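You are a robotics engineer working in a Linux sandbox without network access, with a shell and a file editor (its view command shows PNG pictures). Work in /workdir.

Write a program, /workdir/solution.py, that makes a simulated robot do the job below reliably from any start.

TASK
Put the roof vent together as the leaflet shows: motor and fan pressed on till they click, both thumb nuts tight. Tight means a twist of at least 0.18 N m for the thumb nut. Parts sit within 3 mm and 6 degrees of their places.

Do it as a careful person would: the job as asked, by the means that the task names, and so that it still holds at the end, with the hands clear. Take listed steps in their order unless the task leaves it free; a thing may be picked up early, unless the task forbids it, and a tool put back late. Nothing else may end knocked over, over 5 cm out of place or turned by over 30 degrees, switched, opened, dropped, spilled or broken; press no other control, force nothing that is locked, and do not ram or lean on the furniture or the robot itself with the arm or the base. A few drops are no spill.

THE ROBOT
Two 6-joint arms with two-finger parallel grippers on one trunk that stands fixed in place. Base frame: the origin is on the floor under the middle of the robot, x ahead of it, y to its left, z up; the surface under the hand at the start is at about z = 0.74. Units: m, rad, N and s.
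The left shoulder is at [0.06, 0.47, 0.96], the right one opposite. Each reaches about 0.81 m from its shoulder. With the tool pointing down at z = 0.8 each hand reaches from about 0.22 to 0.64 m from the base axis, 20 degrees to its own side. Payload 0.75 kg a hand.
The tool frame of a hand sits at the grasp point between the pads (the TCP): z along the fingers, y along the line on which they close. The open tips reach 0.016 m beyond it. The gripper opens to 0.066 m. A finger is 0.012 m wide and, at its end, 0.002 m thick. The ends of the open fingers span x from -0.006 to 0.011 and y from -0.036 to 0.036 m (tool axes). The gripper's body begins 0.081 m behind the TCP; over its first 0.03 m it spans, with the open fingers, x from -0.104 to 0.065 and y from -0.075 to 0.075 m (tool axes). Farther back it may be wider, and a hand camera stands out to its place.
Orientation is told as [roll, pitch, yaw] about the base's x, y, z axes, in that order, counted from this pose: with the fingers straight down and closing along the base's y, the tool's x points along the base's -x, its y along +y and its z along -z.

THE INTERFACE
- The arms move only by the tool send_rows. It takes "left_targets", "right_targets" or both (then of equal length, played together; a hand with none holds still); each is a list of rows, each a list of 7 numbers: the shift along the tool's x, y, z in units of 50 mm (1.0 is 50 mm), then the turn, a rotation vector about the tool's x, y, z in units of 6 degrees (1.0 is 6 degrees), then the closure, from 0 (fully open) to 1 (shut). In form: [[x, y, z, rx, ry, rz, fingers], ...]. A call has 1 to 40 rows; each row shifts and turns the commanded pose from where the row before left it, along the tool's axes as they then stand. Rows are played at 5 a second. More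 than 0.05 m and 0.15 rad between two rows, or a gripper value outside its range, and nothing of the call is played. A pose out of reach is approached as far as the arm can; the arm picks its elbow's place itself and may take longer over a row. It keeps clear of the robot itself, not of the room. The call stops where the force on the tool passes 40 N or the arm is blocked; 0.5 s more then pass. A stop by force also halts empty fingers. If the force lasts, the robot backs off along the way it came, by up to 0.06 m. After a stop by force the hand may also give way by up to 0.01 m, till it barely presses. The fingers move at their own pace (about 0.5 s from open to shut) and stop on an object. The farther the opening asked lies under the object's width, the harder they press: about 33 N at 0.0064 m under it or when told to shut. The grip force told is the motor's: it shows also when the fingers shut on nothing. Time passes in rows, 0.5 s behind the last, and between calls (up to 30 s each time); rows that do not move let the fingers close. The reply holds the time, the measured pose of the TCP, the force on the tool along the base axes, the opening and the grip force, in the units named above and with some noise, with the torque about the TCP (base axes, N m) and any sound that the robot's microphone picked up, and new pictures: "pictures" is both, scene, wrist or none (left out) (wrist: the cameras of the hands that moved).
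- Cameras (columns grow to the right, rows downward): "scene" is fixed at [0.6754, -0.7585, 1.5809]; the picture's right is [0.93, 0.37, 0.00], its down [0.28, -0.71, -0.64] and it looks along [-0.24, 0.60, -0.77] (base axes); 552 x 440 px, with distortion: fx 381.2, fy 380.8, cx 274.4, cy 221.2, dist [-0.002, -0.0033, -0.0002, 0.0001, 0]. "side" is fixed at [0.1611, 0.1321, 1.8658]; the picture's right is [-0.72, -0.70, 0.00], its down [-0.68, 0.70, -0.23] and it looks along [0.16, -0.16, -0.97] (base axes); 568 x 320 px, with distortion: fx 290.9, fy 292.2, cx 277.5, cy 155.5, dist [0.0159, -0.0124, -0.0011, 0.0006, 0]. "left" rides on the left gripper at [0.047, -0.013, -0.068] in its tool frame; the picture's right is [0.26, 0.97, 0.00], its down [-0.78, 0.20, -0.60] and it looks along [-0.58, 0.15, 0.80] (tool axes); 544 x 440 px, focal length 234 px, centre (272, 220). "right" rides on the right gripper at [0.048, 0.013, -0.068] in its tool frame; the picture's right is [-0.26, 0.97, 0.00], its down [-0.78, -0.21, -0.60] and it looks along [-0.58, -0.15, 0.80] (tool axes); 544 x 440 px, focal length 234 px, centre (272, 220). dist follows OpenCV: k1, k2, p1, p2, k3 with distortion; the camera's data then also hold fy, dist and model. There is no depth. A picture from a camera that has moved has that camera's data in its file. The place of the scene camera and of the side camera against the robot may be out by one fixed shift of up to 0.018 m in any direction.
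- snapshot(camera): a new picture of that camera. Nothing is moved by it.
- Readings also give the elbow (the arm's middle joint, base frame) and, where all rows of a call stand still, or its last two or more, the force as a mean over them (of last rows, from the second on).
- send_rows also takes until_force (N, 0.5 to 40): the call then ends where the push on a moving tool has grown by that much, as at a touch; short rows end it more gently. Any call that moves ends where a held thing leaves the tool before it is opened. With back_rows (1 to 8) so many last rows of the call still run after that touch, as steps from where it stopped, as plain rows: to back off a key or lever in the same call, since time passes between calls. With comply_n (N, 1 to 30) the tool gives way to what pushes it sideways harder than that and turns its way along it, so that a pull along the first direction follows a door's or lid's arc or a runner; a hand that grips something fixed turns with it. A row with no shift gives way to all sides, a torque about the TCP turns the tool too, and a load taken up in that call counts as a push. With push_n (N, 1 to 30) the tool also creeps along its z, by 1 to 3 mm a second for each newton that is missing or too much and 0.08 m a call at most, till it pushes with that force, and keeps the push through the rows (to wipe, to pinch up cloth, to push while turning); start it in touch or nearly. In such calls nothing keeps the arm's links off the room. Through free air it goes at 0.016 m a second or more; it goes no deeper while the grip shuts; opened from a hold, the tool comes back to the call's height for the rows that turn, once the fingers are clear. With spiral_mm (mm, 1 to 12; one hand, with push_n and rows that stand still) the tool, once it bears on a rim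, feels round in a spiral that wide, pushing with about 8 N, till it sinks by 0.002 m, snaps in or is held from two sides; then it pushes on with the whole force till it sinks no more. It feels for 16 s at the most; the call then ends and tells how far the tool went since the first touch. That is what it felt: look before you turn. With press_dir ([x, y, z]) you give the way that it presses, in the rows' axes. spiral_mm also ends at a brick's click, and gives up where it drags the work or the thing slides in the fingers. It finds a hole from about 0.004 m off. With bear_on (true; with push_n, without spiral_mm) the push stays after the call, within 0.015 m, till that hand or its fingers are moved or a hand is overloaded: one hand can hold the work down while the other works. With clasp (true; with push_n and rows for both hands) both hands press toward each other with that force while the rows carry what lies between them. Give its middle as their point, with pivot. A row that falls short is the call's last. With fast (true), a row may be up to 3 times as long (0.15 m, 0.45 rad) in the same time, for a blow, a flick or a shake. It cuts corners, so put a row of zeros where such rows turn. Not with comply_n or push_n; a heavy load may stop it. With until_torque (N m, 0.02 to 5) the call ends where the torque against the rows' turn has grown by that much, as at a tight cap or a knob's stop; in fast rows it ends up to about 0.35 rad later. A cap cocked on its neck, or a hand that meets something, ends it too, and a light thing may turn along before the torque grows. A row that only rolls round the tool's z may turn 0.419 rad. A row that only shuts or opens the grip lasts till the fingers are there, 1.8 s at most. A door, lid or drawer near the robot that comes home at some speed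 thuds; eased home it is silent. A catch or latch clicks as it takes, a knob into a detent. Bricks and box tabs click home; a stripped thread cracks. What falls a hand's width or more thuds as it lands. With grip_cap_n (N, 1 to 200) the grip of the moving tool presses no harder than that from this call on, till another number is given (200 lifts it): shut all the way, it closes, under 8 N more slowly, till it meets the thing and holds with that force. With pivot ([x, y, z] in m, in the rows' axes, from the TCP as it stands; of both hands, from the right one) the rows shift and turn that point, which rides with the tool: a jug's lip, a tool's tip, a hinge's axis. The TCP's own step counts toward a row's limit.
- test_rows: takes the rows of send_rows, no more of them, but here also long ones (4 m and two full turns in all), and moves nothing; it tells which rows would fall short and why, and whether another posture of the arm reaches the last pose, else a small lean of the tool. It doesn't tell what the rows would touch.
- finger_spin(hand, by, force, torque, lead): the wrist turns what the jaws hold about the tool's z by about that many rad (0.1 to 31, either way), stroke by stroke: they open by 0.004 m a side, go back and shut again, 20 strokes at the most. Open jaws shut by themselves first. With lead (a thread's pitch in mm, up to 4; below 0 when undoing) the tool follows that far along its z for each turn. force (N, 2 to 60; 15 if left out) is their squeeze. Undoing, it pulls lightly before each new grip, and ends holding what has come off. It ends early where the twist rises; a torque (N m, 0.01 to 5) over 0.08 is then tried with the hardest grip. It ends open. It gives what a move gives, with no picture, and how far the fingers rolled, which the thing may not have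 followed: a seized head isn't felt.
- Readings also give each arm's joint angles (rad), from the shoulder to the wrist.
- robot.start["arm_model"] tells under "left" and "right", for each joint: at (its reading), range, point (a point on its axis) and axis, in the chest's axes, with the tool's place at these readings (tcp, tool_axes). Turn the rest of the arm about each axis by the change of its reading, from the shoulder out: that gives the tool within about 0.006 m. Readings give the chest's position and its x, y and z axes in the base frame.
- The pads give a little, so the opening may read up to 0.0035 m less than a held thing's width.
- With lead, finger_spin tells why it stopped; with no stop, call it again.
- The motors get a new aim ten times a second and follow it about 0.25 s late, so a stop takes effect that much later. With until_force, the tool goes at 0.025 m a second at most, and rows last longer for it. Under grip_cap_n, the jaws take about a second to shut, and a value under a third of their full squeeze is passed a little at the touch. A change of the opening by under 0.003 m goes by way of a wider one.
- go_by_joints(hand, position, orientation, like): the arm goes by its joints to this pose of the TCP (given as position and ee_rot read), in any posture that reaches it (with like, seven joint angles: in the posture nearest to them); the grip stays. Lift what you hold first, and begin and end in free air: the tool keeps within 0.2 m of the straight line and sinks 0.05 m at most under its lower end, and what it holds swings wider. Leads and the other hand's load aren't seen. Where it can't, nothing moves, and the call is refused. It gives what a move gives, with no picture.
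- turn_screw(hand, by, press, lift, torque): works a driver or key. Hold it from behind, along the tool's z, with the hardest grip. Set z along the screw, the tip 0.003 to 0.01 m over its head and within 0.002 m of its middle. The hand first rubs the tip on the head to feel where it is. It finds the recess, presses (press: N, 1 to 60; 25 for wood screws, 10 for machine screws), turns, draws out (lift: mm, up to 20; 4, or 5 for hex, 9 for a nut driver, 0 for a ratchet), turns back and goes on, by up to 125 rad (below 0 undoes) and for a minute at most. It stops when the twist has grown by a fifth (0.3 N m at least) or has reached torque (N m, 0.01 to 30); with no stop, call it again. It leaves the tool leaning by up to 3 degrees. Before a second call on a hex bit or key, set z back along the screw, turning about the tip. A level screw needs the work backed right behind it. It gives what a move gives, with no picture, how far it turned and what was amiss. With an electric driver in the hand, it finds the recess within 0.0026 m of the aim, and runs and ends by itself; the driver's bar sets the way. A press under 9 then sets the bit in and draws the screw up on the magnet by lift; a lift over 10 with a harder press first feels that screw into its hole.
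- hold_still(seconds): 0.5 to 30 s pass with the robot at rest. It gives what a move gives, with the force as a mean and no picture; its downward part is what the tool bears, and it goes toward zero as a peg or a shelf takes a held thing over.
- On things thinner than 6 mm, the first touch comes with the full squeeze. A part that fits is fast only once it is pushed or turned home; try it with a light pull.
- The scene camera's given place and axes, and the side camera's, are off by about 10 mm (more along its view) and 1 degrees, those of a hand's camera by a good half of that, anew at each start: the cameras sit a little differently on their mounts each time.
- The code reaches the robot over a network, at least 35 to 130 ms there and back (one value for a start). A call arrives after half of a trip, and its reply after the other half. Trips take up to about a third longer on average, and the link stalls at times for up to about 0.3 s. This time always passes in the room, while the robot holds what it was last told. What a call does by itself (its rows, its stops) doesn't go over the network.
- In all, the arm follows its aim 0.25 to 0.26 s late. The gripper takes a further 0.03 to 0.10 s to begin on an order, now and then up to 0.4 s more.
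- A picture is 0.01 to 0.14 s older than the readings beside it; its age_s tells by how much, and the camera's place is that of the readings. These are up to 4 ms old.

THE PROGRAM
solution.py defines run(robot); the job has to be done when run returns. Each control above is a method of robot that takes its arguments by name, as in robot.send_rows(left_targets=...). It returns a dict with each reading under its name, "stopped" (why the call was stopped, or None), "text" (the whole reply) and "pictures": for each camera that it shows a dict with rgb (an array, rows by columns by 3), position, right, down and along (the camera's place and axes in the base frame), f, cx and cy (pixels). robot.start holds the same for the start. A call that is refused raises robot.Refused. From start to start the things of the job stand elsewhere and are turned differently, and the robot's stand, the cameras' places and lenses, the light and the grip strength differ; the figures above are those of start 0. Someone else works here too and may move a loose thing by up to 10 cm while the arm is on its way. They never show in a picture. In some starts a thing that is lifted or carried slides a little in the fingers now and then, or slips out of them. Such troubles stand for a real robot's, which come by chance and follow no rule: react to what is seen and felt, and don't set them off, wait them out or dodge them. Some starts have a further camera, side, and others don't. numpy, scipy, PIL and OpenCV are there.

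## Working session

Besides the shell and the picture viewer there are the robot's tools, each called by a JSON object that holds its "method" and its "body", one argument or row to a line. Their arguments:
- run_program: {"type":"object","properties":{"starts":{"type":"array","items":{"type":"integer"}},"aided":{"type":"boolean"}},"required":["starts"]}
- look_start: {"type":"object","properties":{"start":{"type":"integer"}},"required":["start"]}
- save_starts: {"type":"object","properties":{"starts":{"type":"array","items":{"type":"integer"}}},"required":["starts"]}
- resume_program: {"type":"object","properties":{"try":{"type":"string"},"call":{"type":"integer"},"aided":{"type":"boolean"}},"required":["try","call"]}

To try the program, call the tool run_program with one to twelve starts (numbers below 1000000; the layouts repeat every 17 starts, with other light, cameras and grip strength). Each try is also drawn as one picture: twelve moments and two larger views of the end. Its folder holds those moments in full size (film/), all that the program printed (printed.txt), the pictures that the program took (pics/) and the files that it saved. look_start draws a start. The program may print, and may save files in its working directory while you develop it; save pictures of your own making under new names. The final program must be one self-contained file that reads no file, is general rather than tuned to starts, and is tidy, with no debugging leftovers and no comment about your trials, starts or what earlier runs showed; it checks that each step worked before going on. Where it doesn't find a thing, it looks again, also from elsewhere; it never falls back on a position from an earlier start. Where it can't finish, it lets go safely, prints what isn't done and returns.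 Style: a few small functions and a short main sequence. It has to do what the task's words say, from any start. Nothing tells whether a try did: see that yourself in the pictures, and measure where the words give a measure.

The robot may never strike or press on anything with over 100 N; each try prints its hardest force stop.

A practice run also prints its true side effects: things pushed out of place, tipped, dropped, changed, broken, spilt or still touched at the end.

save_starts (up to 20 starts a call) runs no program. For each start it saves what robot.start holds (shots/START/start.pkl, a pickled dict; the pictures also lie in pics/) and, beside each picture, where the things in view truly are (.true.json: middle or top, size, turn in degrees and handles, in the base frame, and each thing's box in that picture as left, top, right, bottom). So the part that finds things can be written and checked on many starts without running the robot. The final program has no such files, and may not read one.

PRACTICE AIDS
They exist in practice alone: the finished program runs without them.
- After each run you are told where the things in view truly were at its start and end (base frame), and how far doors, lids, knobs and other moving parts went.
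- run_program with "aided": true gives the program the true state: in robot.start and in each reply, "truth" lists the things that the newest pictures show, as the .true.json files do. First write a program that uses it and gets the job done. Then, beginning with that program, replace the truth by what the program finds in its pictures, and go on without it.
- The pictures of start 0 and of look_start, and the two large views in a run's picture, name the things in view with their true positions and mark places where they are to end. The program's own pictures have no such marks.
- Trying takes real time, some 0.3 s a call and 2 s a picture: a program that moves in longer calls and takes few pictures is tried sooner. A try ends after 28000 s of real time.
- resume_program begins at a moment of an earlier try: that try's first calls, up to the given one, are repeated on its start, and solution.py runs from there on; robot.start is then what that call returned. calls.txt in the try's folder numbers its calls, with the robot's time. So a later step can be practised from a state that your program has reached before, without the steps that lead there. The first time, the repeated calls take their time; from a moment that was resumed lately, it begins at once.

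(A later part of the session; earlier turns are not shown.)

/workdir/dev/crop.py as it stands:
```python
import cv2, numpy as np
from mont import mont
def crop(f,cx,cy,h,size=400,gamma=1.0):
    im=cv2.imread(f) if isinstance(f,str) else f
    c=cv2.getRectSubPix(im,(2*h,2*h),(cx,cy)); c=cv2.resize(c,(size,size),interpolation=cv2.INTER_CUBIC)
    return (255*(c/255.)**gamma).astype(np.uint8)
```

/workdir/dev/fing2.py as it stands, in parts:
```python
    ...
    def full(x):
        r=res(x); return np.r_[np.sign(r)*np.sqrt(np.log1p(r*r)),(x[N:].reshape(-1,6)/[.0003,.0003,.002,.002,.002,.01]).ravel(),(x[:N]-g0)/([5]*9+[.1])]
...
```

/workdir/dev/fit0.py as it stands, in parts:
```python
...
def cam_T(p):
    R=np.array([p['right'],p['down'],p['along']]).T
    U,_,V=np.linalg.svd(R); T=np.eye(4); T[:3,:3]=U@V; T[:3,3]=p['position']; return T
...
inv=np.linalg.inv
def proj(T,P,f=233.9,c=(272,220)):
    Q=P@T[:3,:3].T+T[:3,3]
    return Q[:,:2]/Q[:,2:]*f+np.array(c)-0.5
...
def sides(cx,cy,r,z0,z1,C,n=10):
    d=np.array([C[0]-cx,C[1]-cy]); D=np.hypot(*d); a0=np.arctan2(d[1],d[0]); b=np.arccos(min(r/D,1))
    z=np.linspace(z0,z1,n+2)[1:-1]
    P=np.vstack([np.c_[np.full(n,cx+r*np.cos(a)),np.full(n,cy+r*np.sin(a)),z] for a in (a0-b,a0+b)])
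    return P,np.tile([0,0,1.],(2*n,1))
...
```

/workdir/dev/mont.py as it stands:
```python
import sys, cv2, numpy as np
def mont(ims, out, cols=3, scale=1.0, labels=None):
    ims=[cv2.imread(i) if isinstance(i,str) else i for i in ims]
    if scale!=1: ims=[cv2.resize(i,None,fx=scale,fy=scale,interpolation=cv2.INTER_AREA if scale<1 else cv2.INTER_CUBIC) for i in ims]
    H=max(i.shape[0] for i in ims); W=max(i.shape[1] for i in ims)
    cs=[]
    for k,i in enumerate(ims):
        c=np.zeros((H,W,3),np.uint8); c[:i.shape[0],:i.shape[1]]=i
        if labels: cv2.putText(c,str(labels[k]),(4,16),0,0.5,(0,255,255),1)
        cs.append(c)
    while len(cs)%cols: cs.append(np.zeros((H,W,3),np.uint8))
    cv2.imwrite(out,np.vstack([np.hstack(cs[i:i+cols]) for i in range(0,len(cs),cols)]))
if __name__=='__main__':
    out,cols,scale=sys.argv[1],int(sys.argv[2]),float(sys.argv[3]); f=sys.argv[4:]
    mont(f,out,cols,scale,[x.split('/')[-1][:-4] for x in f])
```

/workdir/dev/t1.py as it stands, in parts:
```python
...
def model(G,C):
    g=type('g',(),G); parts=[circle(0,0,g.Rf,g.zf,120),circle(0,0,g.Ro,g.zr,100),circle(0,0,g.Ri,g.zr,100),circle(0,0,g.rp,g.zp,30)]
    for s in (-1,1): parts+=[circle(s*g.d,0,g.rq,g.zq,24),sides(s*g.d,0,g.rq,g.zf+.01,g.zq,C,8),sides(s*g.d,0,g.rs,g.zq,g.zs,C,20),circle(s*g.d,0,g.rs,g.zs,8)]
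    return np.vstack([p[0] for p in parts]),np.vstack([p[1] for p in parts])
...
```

```bash
cd /workdir/dev && python3 -c "
import pickle,cv2,numpy as np
from mont import mont
L=pickle.load(open('../runs/008_start11/log.pkl','rb'))
P=[l['r']['pictures'][l['side']]['rgb'][...,::-1] for l in L[1:] if l['side'] in l['r']['pictures']]
mont([p[:300] for p in P],'../view/m.png',5,.6,list(range(18)))
"
```

```text
(no output)
```

View /workdir/view/m.png

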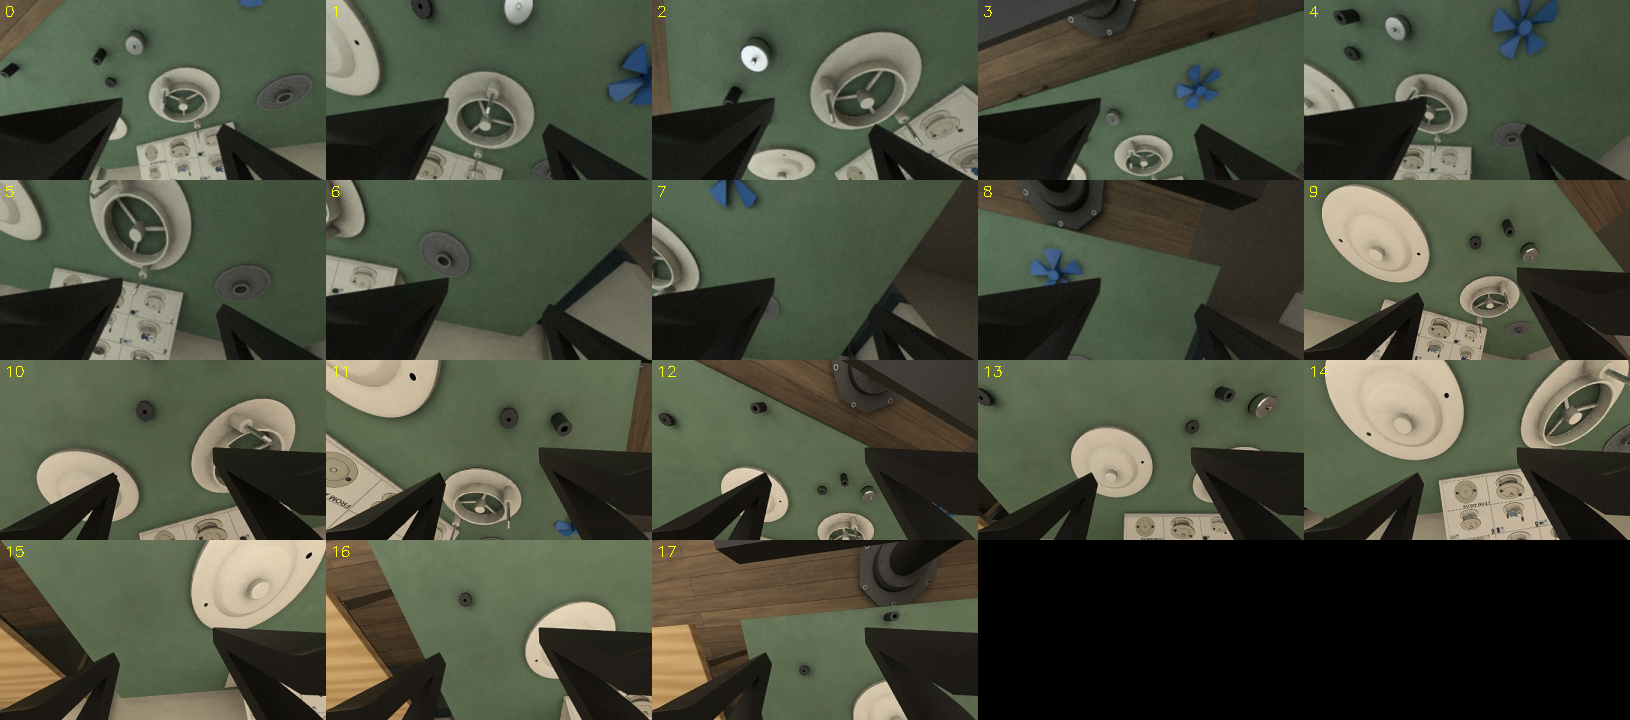

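```bash
cd /workdir && python3 -c "
import json,glob
for s in range(17):
    d={}
    for f in glob.glob(f'shots/{s}/pics/*.true.json'):
        j=json.load(open(f)); j=j if isinstance(j,list) else j.get('things',j)
        for t in j: d[t['name']]=[round(x*1e3) for x in t['size']]
    print(s,{k[-6:]:v for k,v in sorted(d.items())})
"; cd dev; python3 -c "
import pickle,cv2,numpy as np
from mont import mont
from fit0 import *
from crop import crop
ims=[]
for s in (0,2,3,5,6,8,11,14):
    L=pickle.load(open(f'../runs/008_start{s}/log.pkl','rb'))
    fan=[t for l in L for t in l['r'].get('truth',[]) if t['name']=='fan'][0]
    best=None
    for l in L[1:]:
        p=l['r']['pictures'].get(l['side'])
        if p is None: continue
        t=inv(cam_T(p)); uv=proj(t,np.array([fan['centre']]))[0]; d=np.hypot(uv[0]-272,2*(uv[1]-100))
        if best is None or d<best[0]: best=(d,uv,p)
    ims.append(crop(best[2]['rgb'][...,::-1].copy(),*best[1],70,200))
mont(ims,'../view/m.png',8)
"
```

```text
0 {'fan': [104, 106, 26], ' motor': [36, 36, 41], 'screen': [114, 114, 18], 'spacer': [18, 18, 40], 'mb nut': [27, 27, 15], 't base': [198, 198, 109], 't dome': [210, 210, 50]}
1 {'fan': [104, 106, 26], ' motor': [36, 36, 41], 'screen': [114, 114, 18], 'spacer': [18, 18, 40], 'mb nut': [27, 27, 15], 't base': [198, 198, 109], 't dome': [210, 210, 50]}
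2 {'fan': [104, 106, 26], ' motor': [36, 36, 41], 'screen': [114, 114, 18], 'spacer': [18, 18, 40], 'mb nut': [27, 27, 15], 't base': [198, 198, 109], 't dome': [210, 210, 50]}
3 {'fan': [104, 106, 26], ' motor': [36, 36, 41], 'screen': [114, 114, 18], 'spacer': [18, 18, 40], 'mb nut': [27, 27, 15], 't base': [198, 198, 109], 't dome': [210, 210, 50]}
4 {'fan': [104, 106, 26], ' motor': [36, 36, 41], 'screen': [114, 114, 18], 'spacer': [18, 18, 40], 'mb nut': [27, 27, 15], 't base': [198, 198, 109], 't dome': [210, 210, 50]}
5 {'fan': [104, 106, 26], ' motor': [36, 36, 41], 'screen': [114, 114, 18], 'spacer': [18, 18, 40], 'mb nut': [27, 27, 15], 't base': [198, 198, 109], 't dome': [210, 210, 50]}
6 {'fan': [104, 106, 26], ' motor': [36, 36, 41], 'screen': [114, 114, 18], 'spacer': [18, 18, 40], 'mb nut': [27, 27, 15], 't base': [198, 198, 109], 't dome': [210, 210, 50]}
7 {'fan': [104, 106, 26], ' motor': [36, 36, 41], 'screen': [114, 114, 18], 'spacer': [18, 18, 40], 'mb nut': [27, 27, 15], 't base': [198, 198, 109], 't dome': [210, 210, 50]}
8 {'fan': [104, 106, 26], ' motor': [36, 36, 41], 'screen': [114, 114, 18], 'spacer': [18, 18, 40], 'mb nut': [27, 27, 15], 't base': [198, 198, 109], 't dome': [210, 210, 50]}
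9 {'fan': [104, 106, 26], ' motor': [36, 36, 41], 'screen': [114, 114, 18], 'spacer': [18, 18, 40], 'mb nut': [27, 27, 15], 't base': [198, 198, 109], 't dome': [210, 210, 50]}
10 {'fan': [104, 106, 26], ' motor': [36, 36, 41], 'screen': [114, 114, 18], 'eaflet': [420, 193, 265], 'spacer': [18, 18, 40], 'mb nut': [27, 27, 15], 't base': [198, 198, 109], 't dome': [210, 210, 50]}
11 {'fan': [104, 106, 26], ' motor': [36, 36, 41], 'screen': [114, 114, 18], 'spacer': [18, 18, 40], 'mb nut': [27, 27, 15], 't base': [198, 198, 109], 't dome': [210, 210, 50]}
12 {'fan': [104, 106, 26], ' motor': [36, 36, 41], 'screen': [114, 114, 18], 'spacer': [18, 18, 40], 'mb nut': [27, 27, 15], 't base': [198, 198, 109], 't dome': [210, 210, 50]}
13 {'fan': [104, 106, 26], ' motor': [36, 36, 41], 'screen': [114, 114, 18], 'spacer': [18, 18, 40], 'mb nut': [27, 27, 15], 't base': [198, 198, 109], 't dome': [210, 210, 50]}
14 {'fan': [104, 106, 26], ' motor': [36, 36, 41], 'screen': [114, 114, 18], 'spacer': [18, 18, 40], 'mb nut': [27, 27, 15], 't base': [198, 198, 109], 't dome': [210, 210, 50]}
15 {'fan': [104, 106, 26], ' motor': [36, 36, 41], 'screen': [114, 114, 18], 'spacer': [18, 18, 40], 'mb nut': [27, 27, 15], 't base': [198, 198, 109], 't dome': [210, 210, 50]}
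16 {'fan': [104, 106, 26], ' motor': [36, 36, 41], 'screen': [114, 114, 18], 'spacer': [18, 18, 40], 'mb nut': [27, 27, 15], 't base': [198, 198, 109], 't dome': [210, 210, 50]}
```

View /workdir/view/m.png

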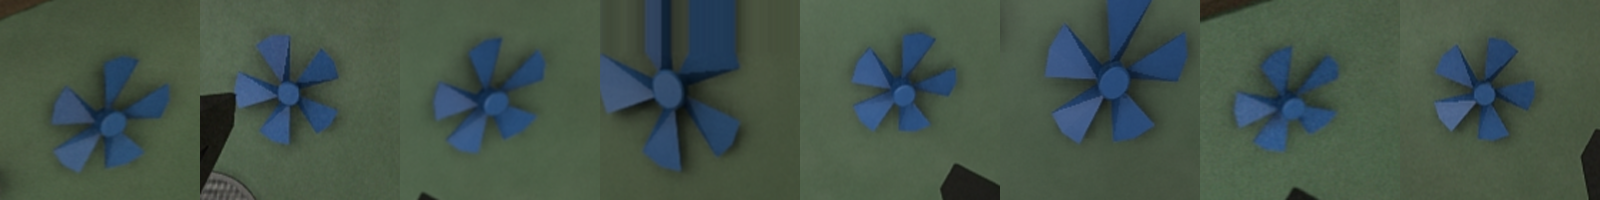

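```bash
cd /workdir/dev; python3 -c "
import pickle,cv2,numpy as np
from mont import mont
from fit0 import *
from crop import crop
G,T,things=pickle.load(open('ba2.pkl','rb'))
L=pickle.load(open('../runs/003_start12/log.pkl','rb'))
V=[(l['side'],l['r']['pictures'][l['side']],l['r']) for l in L[2:] if l['side'] in l['r']['pictures']]
fan=[t for t in things if t['name']=='fan'][0]; print(fan)
c=[]
for i,((s,p,r),t) in enumerate(zip(V,T)):
    P=np.array([fan['centre']]); uv=proj(t,P)[0]; d=(t@np.r_[P[0],1])[2]
    if d>0 and 40<uv[0]<500 and 10<uv[1]<260: c.append((d,i,uv,p))
c.sort(key=lambda x:x[0]); print([(round(d,3),i,uv.round()) for d,i,uv,p in c])
mont([crop(p['rgb'][...,::-1].copy(),*uv,int(.062*234/d),500,.7) for d,i,uv,p in c[:3]],'../view/m.png',3)
"
```

```text
{'name': 'fan', 'centre': [np.float64(0.36896324411518727), np.float64(0.3682761926859041), 0.753], 'size': [0.104, 0.106, 0.026], 'yaw': np.float64(-93.0), 'tilt': 0, 'foot_top_z': [0.74, 0.766]}
[(np.float64(0.128), 15, array([276., 153.])), (np.float64(0.13), 16, array([248., 145.])), (np.float64(0.174), 17, array([261.,  87.])), (np.float64(0.176), 14, array([274., 139.]))]
```

View /workdir/view/m.png

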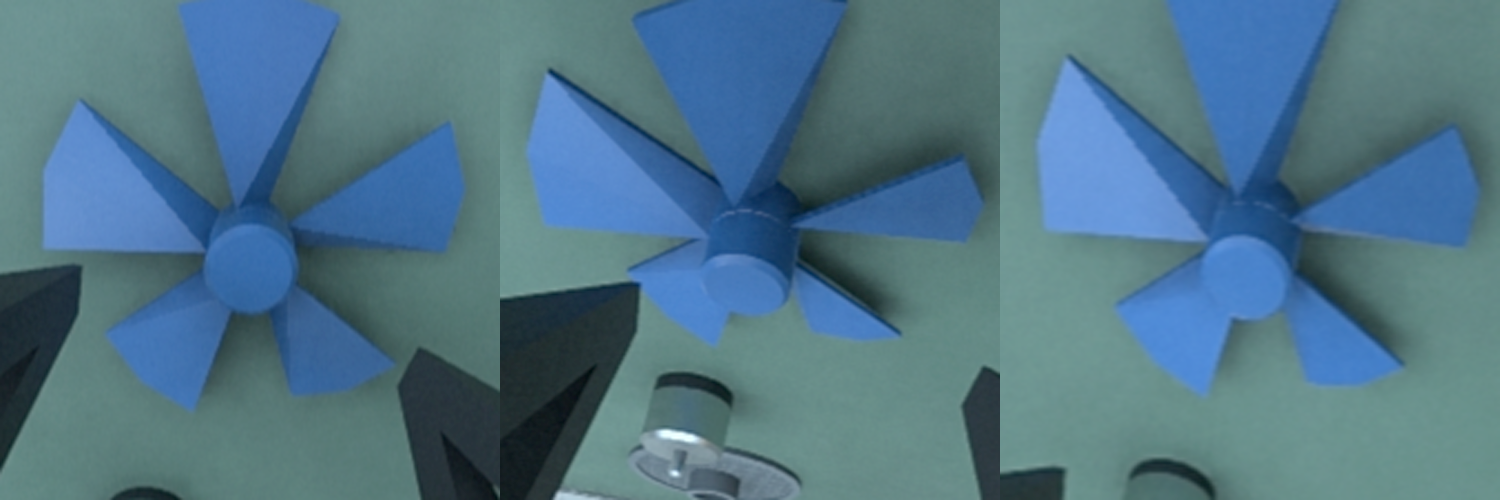

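```bash
mkdir -p /workdir/src && cd /workdir/src && cat > a_model.py <<'EOF'
"""Puts the roof vent together with two arms, guided by the hand cameras."""
import cv2
import numpy as np
from scipy.spatial.transform import Rotation

inv, norm = np.linalg.inv, np.linalg.norm
MM, DEG = 0.001, np.pi / 180
TABLE = 0.74
STUD = 0.082

# Each part is a stack of tubes: (offset, bore, radius, bottom, top) in mm, and the edges that show:
# t and b are the top and bottom rims, i and j those of the bore, s the sides.
TUBES = {
    'base': [(0, 59.7, 100, 0, 6.8, 't'), (0, 59.75, 63.9, 3.5, 35.1, 'tij'), (0, 0, 12, 3.5, 34.5, 't'),
             (-82, 0, 9.5, 7, 49.8, 'ts'), (82, 0, 9.5, 7, 49.8, 'ts'),
             (-82, 0, 3, 50, 109, 's'), (82, 0, 3, 50, 109, 's')],
    'dome': [(0, 0, 105.9, 0, 12, 'tb'), (0, 0, 45, 12, 28, ''), (0, 0, 13.65, 28, 49, 't'),
             (-82, 0, 3.6, 12, 14.9, 't'), (82, 0, 3.6, 12, 14.9, 't')],
    'screen': [(0, 12.3, 57.1, 0, 3.9, 'tb'), (0, 12.3, 16.7, 4, 18, 'tis')],
    'motor': [(0, 0, 17.7, 0, 7, 'tb'), (0, 0, 17.7, 7, 27.2, 'ts'), (0, 0, 16, 27.2, 29.9, 't'),
              (0, 0, 2.4, 30, 41, 's')],
    'fan': [(0, 0, 10.2, 12, 25.5, 'ts')],
    'spacer': [(0, 4, 9.25, 0, 40, 'tibs')],
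    'nut': [(0, 2.9, 13.3, 5, 15, 'tib')],
}
# Corners of one fan blade, and of one finger in the tool frame, counted from its pad (mm).
BLADE = np.array([[10, -3, 2], [52, -17, 2], [55, 0, 7], [52, 17, 12], [10, 3, 12]])
FINGER = np.array([[8, 1.9, 16.9], [13.5, 13.7, -10], [8, 0.1, 16.9], [-1.7, 0.1, 16.9], [-18.5, 4.6, -30],
                   [-29, 7.5, -60], [18, 5, -30], [30, 8, -45], [17, 21, -26], [29, 30, -42], [20, 45, -55]])
# How a part looks from above: colour, at which height, between which radii, and where the table begins (mm).
LOOKS = {'base': ('white', 7, 68, 96, 106), 'dome': ('white', 12, 0, 100, 114), 'screen': ('dark', 3, 18, 53, 62),
         'motor': ('grey', 28, 0, 14, 40), 'fan': ('blue', 8, 0, 25, 60), 'spacer': ('dark', 20, 0, 7, 30),
         'nut': ('dark', 11, 0, 10, 20)}
KINDS = ('base', 'dome', 'screen', 'motor', 'fan', 'spacer', 'spacer', 'nut', 'nut')


class Trouble(Exception):
    """A step did not work."""


# ---------------------------------------------------------------- poses

def pose(position=(0, 0, 0), turn=(0, 0, 0)):
    matrix = np.eye(4)
    matrix[:3, :3] = cv2.Rodrigues(np.array(turn, float))[0]
    matrix[:3, 3] = position
    return matrix


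def placed(matrix, position):
    """The same orientation at another position."""
    return pose(position - matrix[:3, 3]) @ matrix


def turn_of(matrix):
    return Rotation.from_matrix(matrix[:3, :3]).as_rotvec()


def apply(matrix, points):
    return points @ matrix[:3, :3].T + matrix[:3, 3]


def adjoint(matrix):
    """Turns a small shift and turn of a frame into a twist about the origin."""
    axes = matrix[:3, :3]
    return np.block([[axes, np.cross(matrix[:3, 3], axes.T).T], [np.zeros((3, 3)), axes]])


def on_table(xy, yaw=0.0):
    return pose((*xy, TABLE), (0, 0, yaw))


def circle(radius, count):
    angle = np.linspace(0, 2 * np.pi, count, endpoint=False)
    return np.c_[radius * np.cos(angle), radius * np.sin(angle), np.zeros(count)]


def segment(start, end, count):
    """Points along a straight edge, each with the edge's direction."""
    share = np.linspace(0, 1, count + 2)[1:-1, None]
    return np.c_[start + share * (end - start), np.tile((end - start) / norm(end - start), (count, 1))]


# ---------------------------------------------------------------- what the robot believes

class Belief:
    """The frames of the arms and parts, with one covariance of all their errors."""

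    def __init__(self, size):
        self.frames = []
        self.cov = np.eye(6 * size)

    def nudge(self, step):
        for frame in self.frames:
            frame.nudge(step[frame.cols])


class Frame:
    """A pose that rides on a parent frame and has six uncertain numbers."""

    def __init__(self, belief, parent, local, spread):
        self.belief, self.cols = belief, np.arange(6) + 6 * len(belief.frames)
        belief.frames.append(self)
        self.reset(parent, local, spread)

    def reset(self, parent, local, spread):
        self.parent, self.local = parent, local
        self.belief.cov[self.cols] = self.belief.cov[:, self.cols] = 0
        self.loosen(spread)

    def loosen(self, spread):
        self.belief.cov[self.cols, self.cols] += np.square(spread)

    def pose(self):
        return self.parent.pose() @ self.local if self.parent else self.local

    def twists(self):
        return adjoint(self.pose())

    def motion(self):
        """How the frame moves with each uncertain number of the belief."""
        motion = self.parent.motion() if self.parent else np.zeros((6, len(self.belief.cov)))
        motion[:, self.cols] = self.twists()
        return motion

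    def nudge(self, step):
        self.local = self.local @ pose(step[:3], step[3:])

    def attach(self, parent, spread):
        """Hands the frame over to another parent without moving it."""
        where, change = self.pose(), np.eye(len(self.belief.cov))
        change[self.cols] = inv(adjoint(where)) @ (self.motion() - parent.motion())
        self.belief.cov = change @ self.belief.cov @ change.T
        self.parent, self.local = parent, inv(parent.pose()) @ where
        self.loosen(spread)


class Hand(Frame):
    """The tool frame of an arm; its uncertain numbers are the offsets of the six joints."""

    def __init__(self, belief, model, chest):
        turning = [0, 1, 3, 4, 5, 6]
        origin = np.array(model['point'][1])
        self.mounting = pose(chest + origin)
        self.axes = [np.array(model['axis'][j]) / norm(model['axis'][j]) for j in turning]
        self.points = np.array(model['point'])[turning] - origin
        self.zero = np.array(model['at'])[turning]
        self.tool = pose(model['tcp'] - origin, turn_of(np.transpose(model['tool_axes'])))
        self.joints, self.offsets, self.opening = self.zero.copy(), np.zeros(6), 0.0
        shoulder = Frame(belief, None, self.mounting, [6 * MM] * 3 + [0.4 * DEG] * 3)
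        super().__init__(belief, shoulder, self.tool, [2.5 * DEG] * 6)

    def chain(self, joints):
        """The tool's pose and the joints' twists in the shoulder's frame."""
        link, twists = np.eye(4), []
        for axis, point, angle in zip(self.axes, self.points, joints - self.zero):
            along = link[:3, :3] @ axis
            twists.append(np.r_[np.cross(apply(link, point), along), along])
            link = link @ pose(point, axis * angle) @ pose(-point)
        return link @ self.tool, np.transpose(twists)

    def solve(self, goal, joints):
        """The joint angles, near the given ones, that put the tool at a pose in the shoulder's frame."""
        for _ in range(40):
            tool, twists = self.chain(joints)
            miss = inv(tool) @ goal
            miss, moves = np.r_[miss[:3, 3], turn_of(miss)], adjoint(inv(tool)) @ twists
            if norm(miss) < 1e-6:
                break
            step = np.linalg.solve(moves.T @ moves + 1e-6 * np.eye(6), moves.T @ miss)
            joints = joints + step / max(1, np.abs(step).max() / 0.3)
        return joints

    def twists(self):
        return adjoint(self.parent.pose()) @ self.chain(self.joints + self.offsets)[1]

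    def nudge(self, step):
        self.offsets = self.offsets + step
        self.local = self.chain(self.joints + self.offsets)[0]

    def plates(self):
        return [(FINGER * MM + [0, self.opening / 2, 0]) * [1, side, 1] for side in (-1, 1)]

    def edges(self, eye):
        edges = []
        for side, finger in zip((-1, 1), self.plates()):
            edges.append(segment(finger[0], finger[1], 14))
            if side * eye[1] < self.opening / 2 - 12 * MM:
                edges += [segment(finger[2], finger[3], 5), segment(finger[3], finger[4], 24)]
        return np.vstack(edges)


class Part(Frame):
    """One part of the vent; its frame is in the middle of its underside."""

    def __init__(self, belief, kind):
        super().__init__(belief, None, np.eye(4), [1] * 6)
        self.kind, self.known = kind, False
        self.tubes = [(*np.multiply(tube[:5], MM), tube[5]) for tube in TUBES[kind]]
        self.radius = 55 * MM if kind == 'fan' else max(tube[2] for tube in self.tubes)
        self.height = max(tube[4] for tube in self.tubes)

    @property
    def xy(self):
        return self.pose()[:2, 3]

    @property
    def yaw(self):
        return np.arctan2(*self.pose()[1::-1, 0])

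    def stand(self, xy, yaw=None):
        """Takes the part to stand upright on the table near this place."""
        self.reset(None, on_table(xy, self.yaw if yaw is None else yaw),
                   [20 * MM, 20 * MM, 0.1 * MM, 0.05 * DEG, 0.05 * DEG, 10 * DEG])
        self.known = True

    def plates(self):
        count = 5 if self.kind == 'fan' else 0
        return [apply(pose(turn=(0, 0, 72 * DEG * k)), BLADE * MM) for k in range(count)]

    def edges(self, eye):
        """Points on the edges that may show from the eye, each with the edge's direction."""
        edges = [segment(a, b, 6) for blade in self.plates() for a, b in zip(blade, blade[1:])]
        for x, bore, radius, bottom, top, shown in self.tubes:
            rims = {'t': (radius, top), 'b': (radius, bottom), 'i': (bore, top), 'j': (bore, bottom)}
            for size, z in [rims[key] for key in shown if key in rims]:
                ring = circle(1, int(np.clip(size / MM * 2.5, 12, 120)))
                edges.append(np.c_[size * ring + [x, 0, z], np.cross([0, 0, 1], ring)])
            away = np.hypot(eye[0] - x, eye[1])
            for side in (-1, 1) if 's' in shown and away > radius else ():
                angle = np.arctan2(eye[1], eye[0] - x) + side * np.arccos(radius / away)
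                foot = np.array([x + radius * np.cos(angle), radius * np.sin(angle), bottom])
                edges.append(segment(foot, foot + [0, 0, top - bottom], int((top - bottom) / (3.5 * MM))))
        return np.vstack(edges)

    def hides(self, points, eye):
        """Which points lie behind this part, seen from the eye."""
        own, skin = inv(self.pose()), 0.1 * MM
        points = apply(own, points)
        ray, hidden = apply(own, eye) - points, np.zeros(len(points), bool)
        for x, bore, radius, bottom, top, _ in self.tubes:
            ends = (np.array([[bottom + skin], [top - skin]]) - points[:, 2]) / (ray[:, 2] + 1e-12)
            first, last = np.clip(np.sort(ends, axis=0), 0, 1)
            start, way = points[:, :2] - [x, 0], ray[:, :2]
            nearest = np.clip(-(start * way).sum(1) / ((way * way).sum(1) + 1e-12), first, last)
            at_first, at_last, at_nearest = (norm(start + way * t[:, None], axis=1) for t in (first, last, nearest))
            hidden |= (last > first) & (at_nearest < radius - skin) & (np.maximum(at_first, at_last) > bore + skin)
        return hidden

EOF
cat > b_view.py <<'EOF'

# ---------------------------------------------------------------- seeing

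class View:
    """One picture of a hand camera, and the fitting of the belief to it."""

    def __init__(self, shot, camera, parts):
        self.camera, self.hand, self.parts = camera, camera.parent, parts
        self.focus, self.centre = shot['f'], np.array([shot['cx'], shot['cy']]) - 0.5
        rgb = cv2.GaussianBlur(np.asarray(shot['rgb'], np.float32), (0, 0), 0.7) + 1
        self.size = np.array(rgb.shape[1::-1])
        greenness = rgb[..., 1] / np.sqrt(rgb[..., 0] * rgb[..., 2])
        green = (greenness > 1.18) & (rgb[..., 1] > rgb[..., 2]) & (rgb[..., 1] > 40)
        self.rgb = rgb * 90 / (np.median(rgb[green][:, 1]) if green.mean() > 0.01 else 90)
        self.table = np.median(self.rgb[green], axis=0) if green.mean() > 0.01 else np.array([66, 90, 66])
        across, down = (cv2.Sobel(self.rgb, -1, *order) / 8 for order in ((1, 0), (0, 1)))
        slopes = np.array([np.minimum(norm(across * np.cos(a) + down * np.sin(a), axis=2), 12) / 12
                           for a in np.arange(8) * np.pi / 8], np.float32)
        self.slopes = slopes - 0.7 * np.roll(slopes, 4, axis=0)

    def project(self, points):
        points = apply(inv(self.camera.pose()), points)
        return points[:, :2] / np.maximum(points[:, 2:], 0.005) * self.focus + self.centre

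    def cover(self, frames):
        """The pixels that fingers or fan blades cover."""
        mask = np.zeros(self.size[::-1], np.uint8)
        for frame in frames:
            for plate in frame.plates():
                corners = self.project(apply(frame.pose(), plate))
                cv2.fillConvexPoly(mask, cv2.convexHull(np.int32(np.round(corners))), 1)
        return cv2.dilate(mask, np.ones((7, 7))) > 0

    def outline(self, thing):
        """The thing's edge points that are in sight, their pixels and the edges' normals there."""
        eye, where = self.camera.pose()[:3, 3], thing.pose()
        edges = thing.edges(apply(inv(where), eye))
        points = apply(where, edges[:, :3])
        pixels = self.project(points)
        along = self.project(points + edges[:, 3:] @ where[:3, :3].T * 1e-4) - pixels
        normals = np.c_[-along[:, 1], along[:, 0]] / (norm(along, axis=1)[:, None] + 1e-12)
        seen = ((pixels > 4) & (pixels < self.size - 5)).all(axis=1)
        if thing is not self.hand:
            near = [part for part in self.parts if part.known or part is thing]
            covered = self.cover([self.hand] + [part for part in near if part is not thing])
            seen[seen] = ~covered[tuple(np.int32(pixels[seen, ::-1] + 0.5).T)]
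            for part in near:
                seen[seen] = ~part.hides(points[seen], eye)
        return points[seen], pixels[seen], normals[seen]

    def match(self, thing, reach=0, blur=0):
        """The shift of up to reach pixels that lays the outline best on the picture's edges, and its score."""
        _, pixels, normals = self.outline(thing)
        slopes = [cv2.GaussianBlur(cv2.dilate(s, np.ones((blur, blur))), (0, 0), blur / 2) if blur else s
                  for s in self.slopes]
        slopes = np.pad(slopes, ((0, 0), (reach, reach), (reach, reach)))
        bins = np.int32(np.round(np.arctan2(normals[:, 1], normals[:, 0]) * 8 / np.pi)) % 8
        scores = np.zeros((2 * reach + 1, 2 * reach + 1))
        for (u, v), k in zip(np.int32(pixels + 0.5), bins):
            scores += slopes[k, v:v + 2 * reach + 1, u:u + 2 * reach + 1]
        best = np.unravel_index(scores.argmax(), scores.shape)
        return np.array(best[::-1]) - reach, scores.max() / (len(pixels) + 8)

    def seek(self, pixels, normals, width):
        """How far the nearest strong edge lies from each pixel along its normal, and whether there is one."""
        steps = np.arange(-width - 1, width + 1.01, 0.5)
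        grid = np.float32(pixels[:, None] + steps[:, None] * normals[:, None])
        profile = cv2.remap(self.rgb, grid, None, cv2.INTER_LINEAR, borderMode=cv2.BORDER_REPLICATE)
        slope = norm(profile[:, 2:] - profile[:, :-2], axis=2)
        before, middle, after, steps = slope[:, :-2], slope[:, 1:-1], slope[:, 2:], steps[2:-2]
        merit = np.sqrt(middle) * (middle >= before) * (middle > after) * np.exp(-(steps / width) ** 2)
        best = np.arange(len(pixels)), merit.argmax(axis=1)
        bend = np.minimum(before[best] - 2 * middle[best] + after[best], -1e-6)
        return steps[best[1]] + 0.25 * (before[best] - after[best]) / bend, (merit[best] > 0) & (middle[best] > 5)

    def pull(self, thing, width, shift=None):
        """What the thing's edges ask of the belief, as an information matrix and vector."""
        points, pixels, normals = self.outline(thing)
        if not len(points):
            return 0, 0
        gaps, found = self.seek(pixels, normals, width) if shift is None else (normals @ shift, True)
        weights = found / (1 + (gaps / max(width / 5, 0.35)) ** 2 * (shift is None)) / max(width / 2, 1) ** 2
        camera = self.camera.pose()
        depth = apply(inv(camera), points)[:, 2:]
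        lever = np.c_[normals * self.focus, -((pixels - self.centre) * normals).sum(1)] / depth @ camera[:3, :3].T
        rows = np.c_[lever, np.cross(points, lever)] @ (thing.motion() - self.camera.motion())
        return rows.T @ (rows * weights[:, None]), rows.T @ (weights * gaps)

    def fit(self, shifts, widths=(4, 3, 2, 2, 1.5, 1.5)):
        """Corrects the belief until the things' edges, first moved by their shifts, lie on the picture's."""
        belief = self.camera.belief
        prior, total = inv(belief.cov), np.zeros(len(belief.cov))
        for k, width in enumerate((4,) + tuple(widths)):
            pulls = [self.pull(thing, width, None if k else shift) for thing, shift in shifts.items()]
            information = prior + sum(pull[0] for pull in pulls)
            step = np.linalg.solve(information, sum(pull[1] for pull in pulls) - prior @ total)
            belief.nudge(step)
            total += step
        cov = inv(information)
        belief.cov = (cov + cov.T) / 2

    def colours(self):
        red, green, blue = np.moveaxis(self.rgb / self.table, 2, 0)
        bluish = blue > 1.9 * red
        grey = ~bluish & ((green < 0.87 * np.sqrt(red * blue)) | (green < 0.4))
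        return {'table': ~grey & ~bluish, 'blue': bluish, 'grey': grey & (green > 0.5),
                'white': grey & (green > 1.15), 'dark': grey & (green < 1.2)}

    def spots(self, kind):
        """Places on the table whose colours would suit a part of this kind, the best first."""
        colour, z, inner, outer, beyond = LOOKS[kind]
        x, y = np.meshgrid(np.arange(0.1, 0.9, 2 * MM), np.arange(-0.8, 0.8, 2 * MM))
        pixels = self.project(np.c_[x.ravel(), y.ravel(), np.full(x.size, TABLE + z * MM)])
        pixels, free, colours = np.float32(pixels).reshape(*x.shape, 2), ~self.cover([self.hand]), self.colours()
        radii = np.hypot(*np.mgrid[-beyond - 10:beyond + 11:2, -beyond - 10:beyond + 11:2])
        shares = []
        for name, low, high in ((colour, inner, outer), ('table', beyond, beyond + 10)):
            ring = np.float32((radii >= low) & (radii <= high))
            plane = cv2.remap(np.float32(free * (colours[name] - 0.25)), pixels, None, cv2.INTER_LINEAR)
            shares.append(cv2.filter2D(plane, -1, ring / ring.sum(), borderType=cv2.BORDER_CONSTANT) / 0.75)
        score = np.maximum(shares[0], 0) * np.maximum(shares[1], 0)
        peaks = (score > 0.2) & (score == cv2.dilate(score, np.ones((21, 21))))
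        return np.c_[x[peaks], y[peaks], score[peaks]][np.argsort(-score[peaks])]
EOF
cat > ../dev/off1.py <<'EOF'
import sys,pickle,time; sys.path.insert(0,'/workdir/dev')
exec(open('/workdir/src/a_model.py').read()+open('/workdir/src/b_view.py').read())
from fit0 import cam_T, overlay
from mont import mont
np.set_printoptions(suppress=True,linewidth=170,precision=3)
NAME={'vent base':'base','vent dome':'dome','fly screen':'screen','fan motor':'motor','fan':'fan','spacer':'spacer','thumb nut':'nut'}
def reading(r,s): return pose(r[s+'_position'],Rotation.from_euler('xyz',r[s+'_ee_rot']).as_rotvec())@np.diag([-1.,1,-1,1])
class A:
    def __init__(s,b,st,side):
        s.side=side; s.hand=Hand(b,st['arm_model'][side],np.array(st['chest position'])); s.read(st)
        s.camera=Frame(b,s.hand,inv(reading(st,side))@cam_T(st['pictures'][side]),[5*MM]*3+[.6*DEG]*3)
    def read(s,r):
        h=s.hand; h.joints=h.solve(inv(h.mounting)@reading(r,s.side),np.array(r[s.side+'_joint angles'])[[0,1,3,4,5,6]]); h.opening=r[s.side+'_grip_width']; h.nudge(np.zeros(6))
def truth(L):
    d={}
    for l in L:
        for t in l['r'].get('truth',[]):
            if t['name'] in NAME: d[(NAME[t['name']],*t['centre'][:2])]=t['yaw']
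    return d
if __name__=='__main__':
    L=pickle.load(open(f'/workdir/runs/008_start{sys.argv[1]}/log.pkl','rb')); st=L[0]['r']; print(truth(L))
    b=Belief(15); arms={s:A(b,st,s) for s in('left','right')}; parts=[Part(b,k) for k in KINDS]; ims=[]
    for l in L[1:]:
        s=l['side']; p=l['r']['pictures'].get(s)
        if p is None: continue
        a=arms[s]; a.read(l['r']); t0=time.time(); v=View(p,a.camera,parts)
        if len(ims)%9==0:
            sh,sc=v.match(a.hand,30,3); v.fit({a.hand:sh},(8,6,4,3,2,2)); print('fingers',sh,sc,v.match(a.hand)[1],a.camera.local[:3,3]*1e3)
        c=v.colours(); im=np.zeros(v.rgb.shape,np.uint8)
        for k,col in dict(table=(0,120,0),blue=(255,0,0),dark=(0,0,0),grey=(120,120,120),white=(255,255,255)).items(): im[c[k]]=col
        im[v.cover([a.hand])]//=2; im[v.cover([a.hand]),2]=90
        ims.append(im[:300])
        if len(ims)%9==1: print(s,{k:v.spots(k)[:3].round(3).tolist() for k in LOOKS},time.time()-t0)
    mont(ims,'/workdir/view/m.png',5,.6,list(range(18)))
EOF
cd ../dev && python3 off1.py 11
```

```text
{('base', 0.575, 0.073): 12.0, ('screen', 0.657, 0.318): 57.0, ('dome', 0.562, -0.258): 112.0, ('spacer', 0.304, -0.288): 74.0, ('spacer', 0.375, -0.047): 119.0, ('motor', 0.387, 0.039): 59.0, ('fan', 0.375, 0.263): -97.0, ('nut', 0.421, -0.493): -23.0, ('nut', 0.44, -0.082): 142.0}
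fingers [18  6] 0.6447963950402559 0.597249723495321 [ 46.747 -18.799 -61.708]
left {'base': [[0.572, 0.054, 0.766]], 'dome': [[0.564, 0.056, 0.413], [0.802, -0.228, 0.262]], 'screen': [[0.662, 0.294, 1.0]], 'motor': [[0.376, 0.032, 1.0], [0.378, 0.032, 1.0], [0.38, 0.032, 1.0]], 'fan': [], 'spacer': [[0.418, -0.088, 1.0], [0.42, -0.086, 1.0], [0.418, -0.086, 1.0]], 'nut': [[0.422, -0.09, 1.0], [0.362, -0.06, 0.795], [0.272, -0.292, 0.652]]} 0.7289352416992188
fingers [  2 -10] 0.7339667858595543 0.6372374803461927 [ 44.241  11.952 -68.255]
right {'base': [[0.554, -0.234, 0.778], [0.628, 0.14, 0.27], [0.6, 0.098, 0.229]], 'dome': [[0.556, -0.23, 0.969], [0.602, 0.112, 0.224], [0.834, 0.18, 0.204]], 'screen': [[0.734, 0.4, 0.443], [0.75, 0.444, 0.434]], 'motor': [[0.398, 0.08, 0.725], [0.598, 0.108, 0.686], [0.67, 0.074, 0.519]], 'fan': [], 'spacer': [[0.436, -0.06, 1.0], [0.438, -0.06, 1.0], [0.436, -0.058, 1.0]], 'nut': [[0.446, -0.05, 1.0], [0.384, -0.004, 0.873], [0.404, 0.1, 0.862]]} 0.4451432228088379
```

View /workdir/view/m.png

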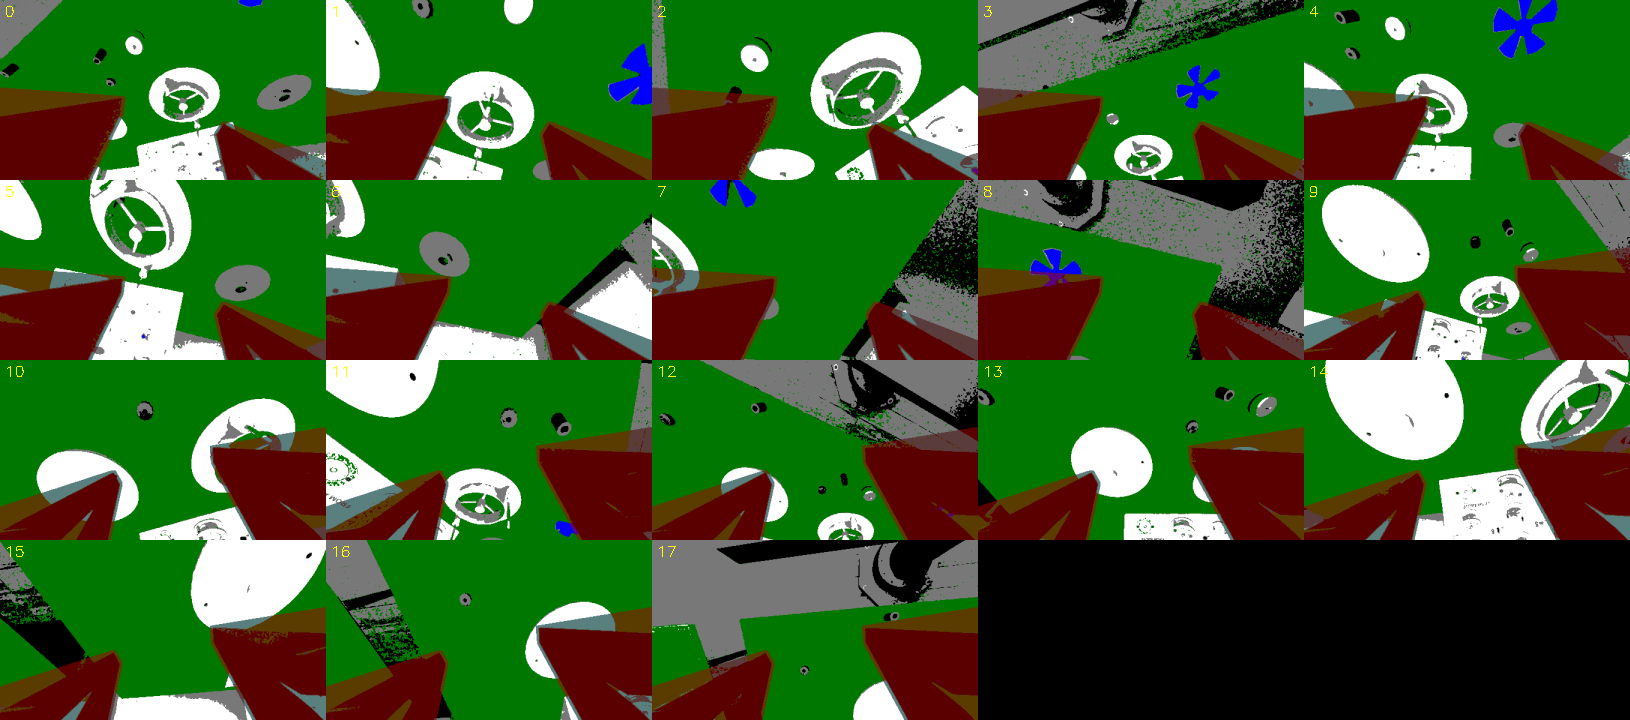

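```bash
cd /workdir/src && python3 - <<'EOF'
import re
s=open('a_model.py').read()
s=s.replace("""FINGER = np.array([[8, 1.9, 16.9], [13.5, 13.7, -10], [8, 0.1, 16.9], [-1.7, 0.1, 16.9], [-18.5, 4.6, -30],
                   [-29, 7.5, -60], [18, 5, -30], [30, 8, -45], [17, 21, -26], [29, 30, -42], [20, 45, -55]])""",
"""FINGER = np.array([[8, 1.9, 16.9], [13.5, 13.7, -10], [8, 0.1, 16.9], [-1.7, 0.1, 16.9], [-18.5, 4.6, -30],
                   [-29, 7.5, -60], [17, 5, -30], [17, 21, -26]])
KNUCKLE = np.array([[16, 5, -24], [16, 20, -24], [27, 7, -42], [28, 27, -42], [27, 9, -58], [20, 45, -58], [-29, 8, -60]])""")
s=s.replace("""        return [(FINGER * MM + [0, self.opening / 2, 0]) * [1, side, 1] for side in (-1, 1)]""",
"""        return [(piece * MM + [0, self.opening / 2, 0]) * [1, side, 1]
                for piece in (FINGER, KNUCKLE) for side in (-1, 1)]""")
open('a_model.py','w').write(s)
s=open('b_view.py').read()
s=s.replace("""        score = np.maximum(shares[0], 0) * np.maximum(shares[1], 0)""","""        score = cv2.GaussianBlur(np.maximum(shares[0], 0) * np.maximum(shares[1], 0), (0, 0), 1.5)""")
open('b_view.py','w').write(s)
EOF
cd ../dev && cat > off2.py <<'EOF'
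from off1 import *
L=pickle.load(open('/workdir/runs/007_start7/log.pkl','rb')); st=L[0]['r']
b=Belief(15); arms={s:A(b,st,s) for s in('left','right')}; parts=[Part(b,k) for k in KINDS]; ims=[]
a=arms['right']
for l in [l for l in L if 'right' in l['r']['pictures']][-6:]:
    a.read(l['r']); p=l['r']['pictures']['right']; v=View(p,a.camera,parts)
    if not ims: sh,sc=v.match(a.hand,30,3); v.fit({a.hand:sh},(8,6,4,3,2,2))
    im=(255*(p['rgb'][...,::-1]/255.)**.6).astype(np.uint8); cs,_=cv2.findContours(np.uint8(v.cover([a.hand])),cv2.RETR_LIST,cv2.CHAIN_APPROX_NONE); cv2.drawContours(im,cs,-1,(0,0,255),1)
    ims.append(im[140:])
mont(ims,'/workdir/view/m.png',3)
EOF
python3 off2.py
```

```text
(no output)
```

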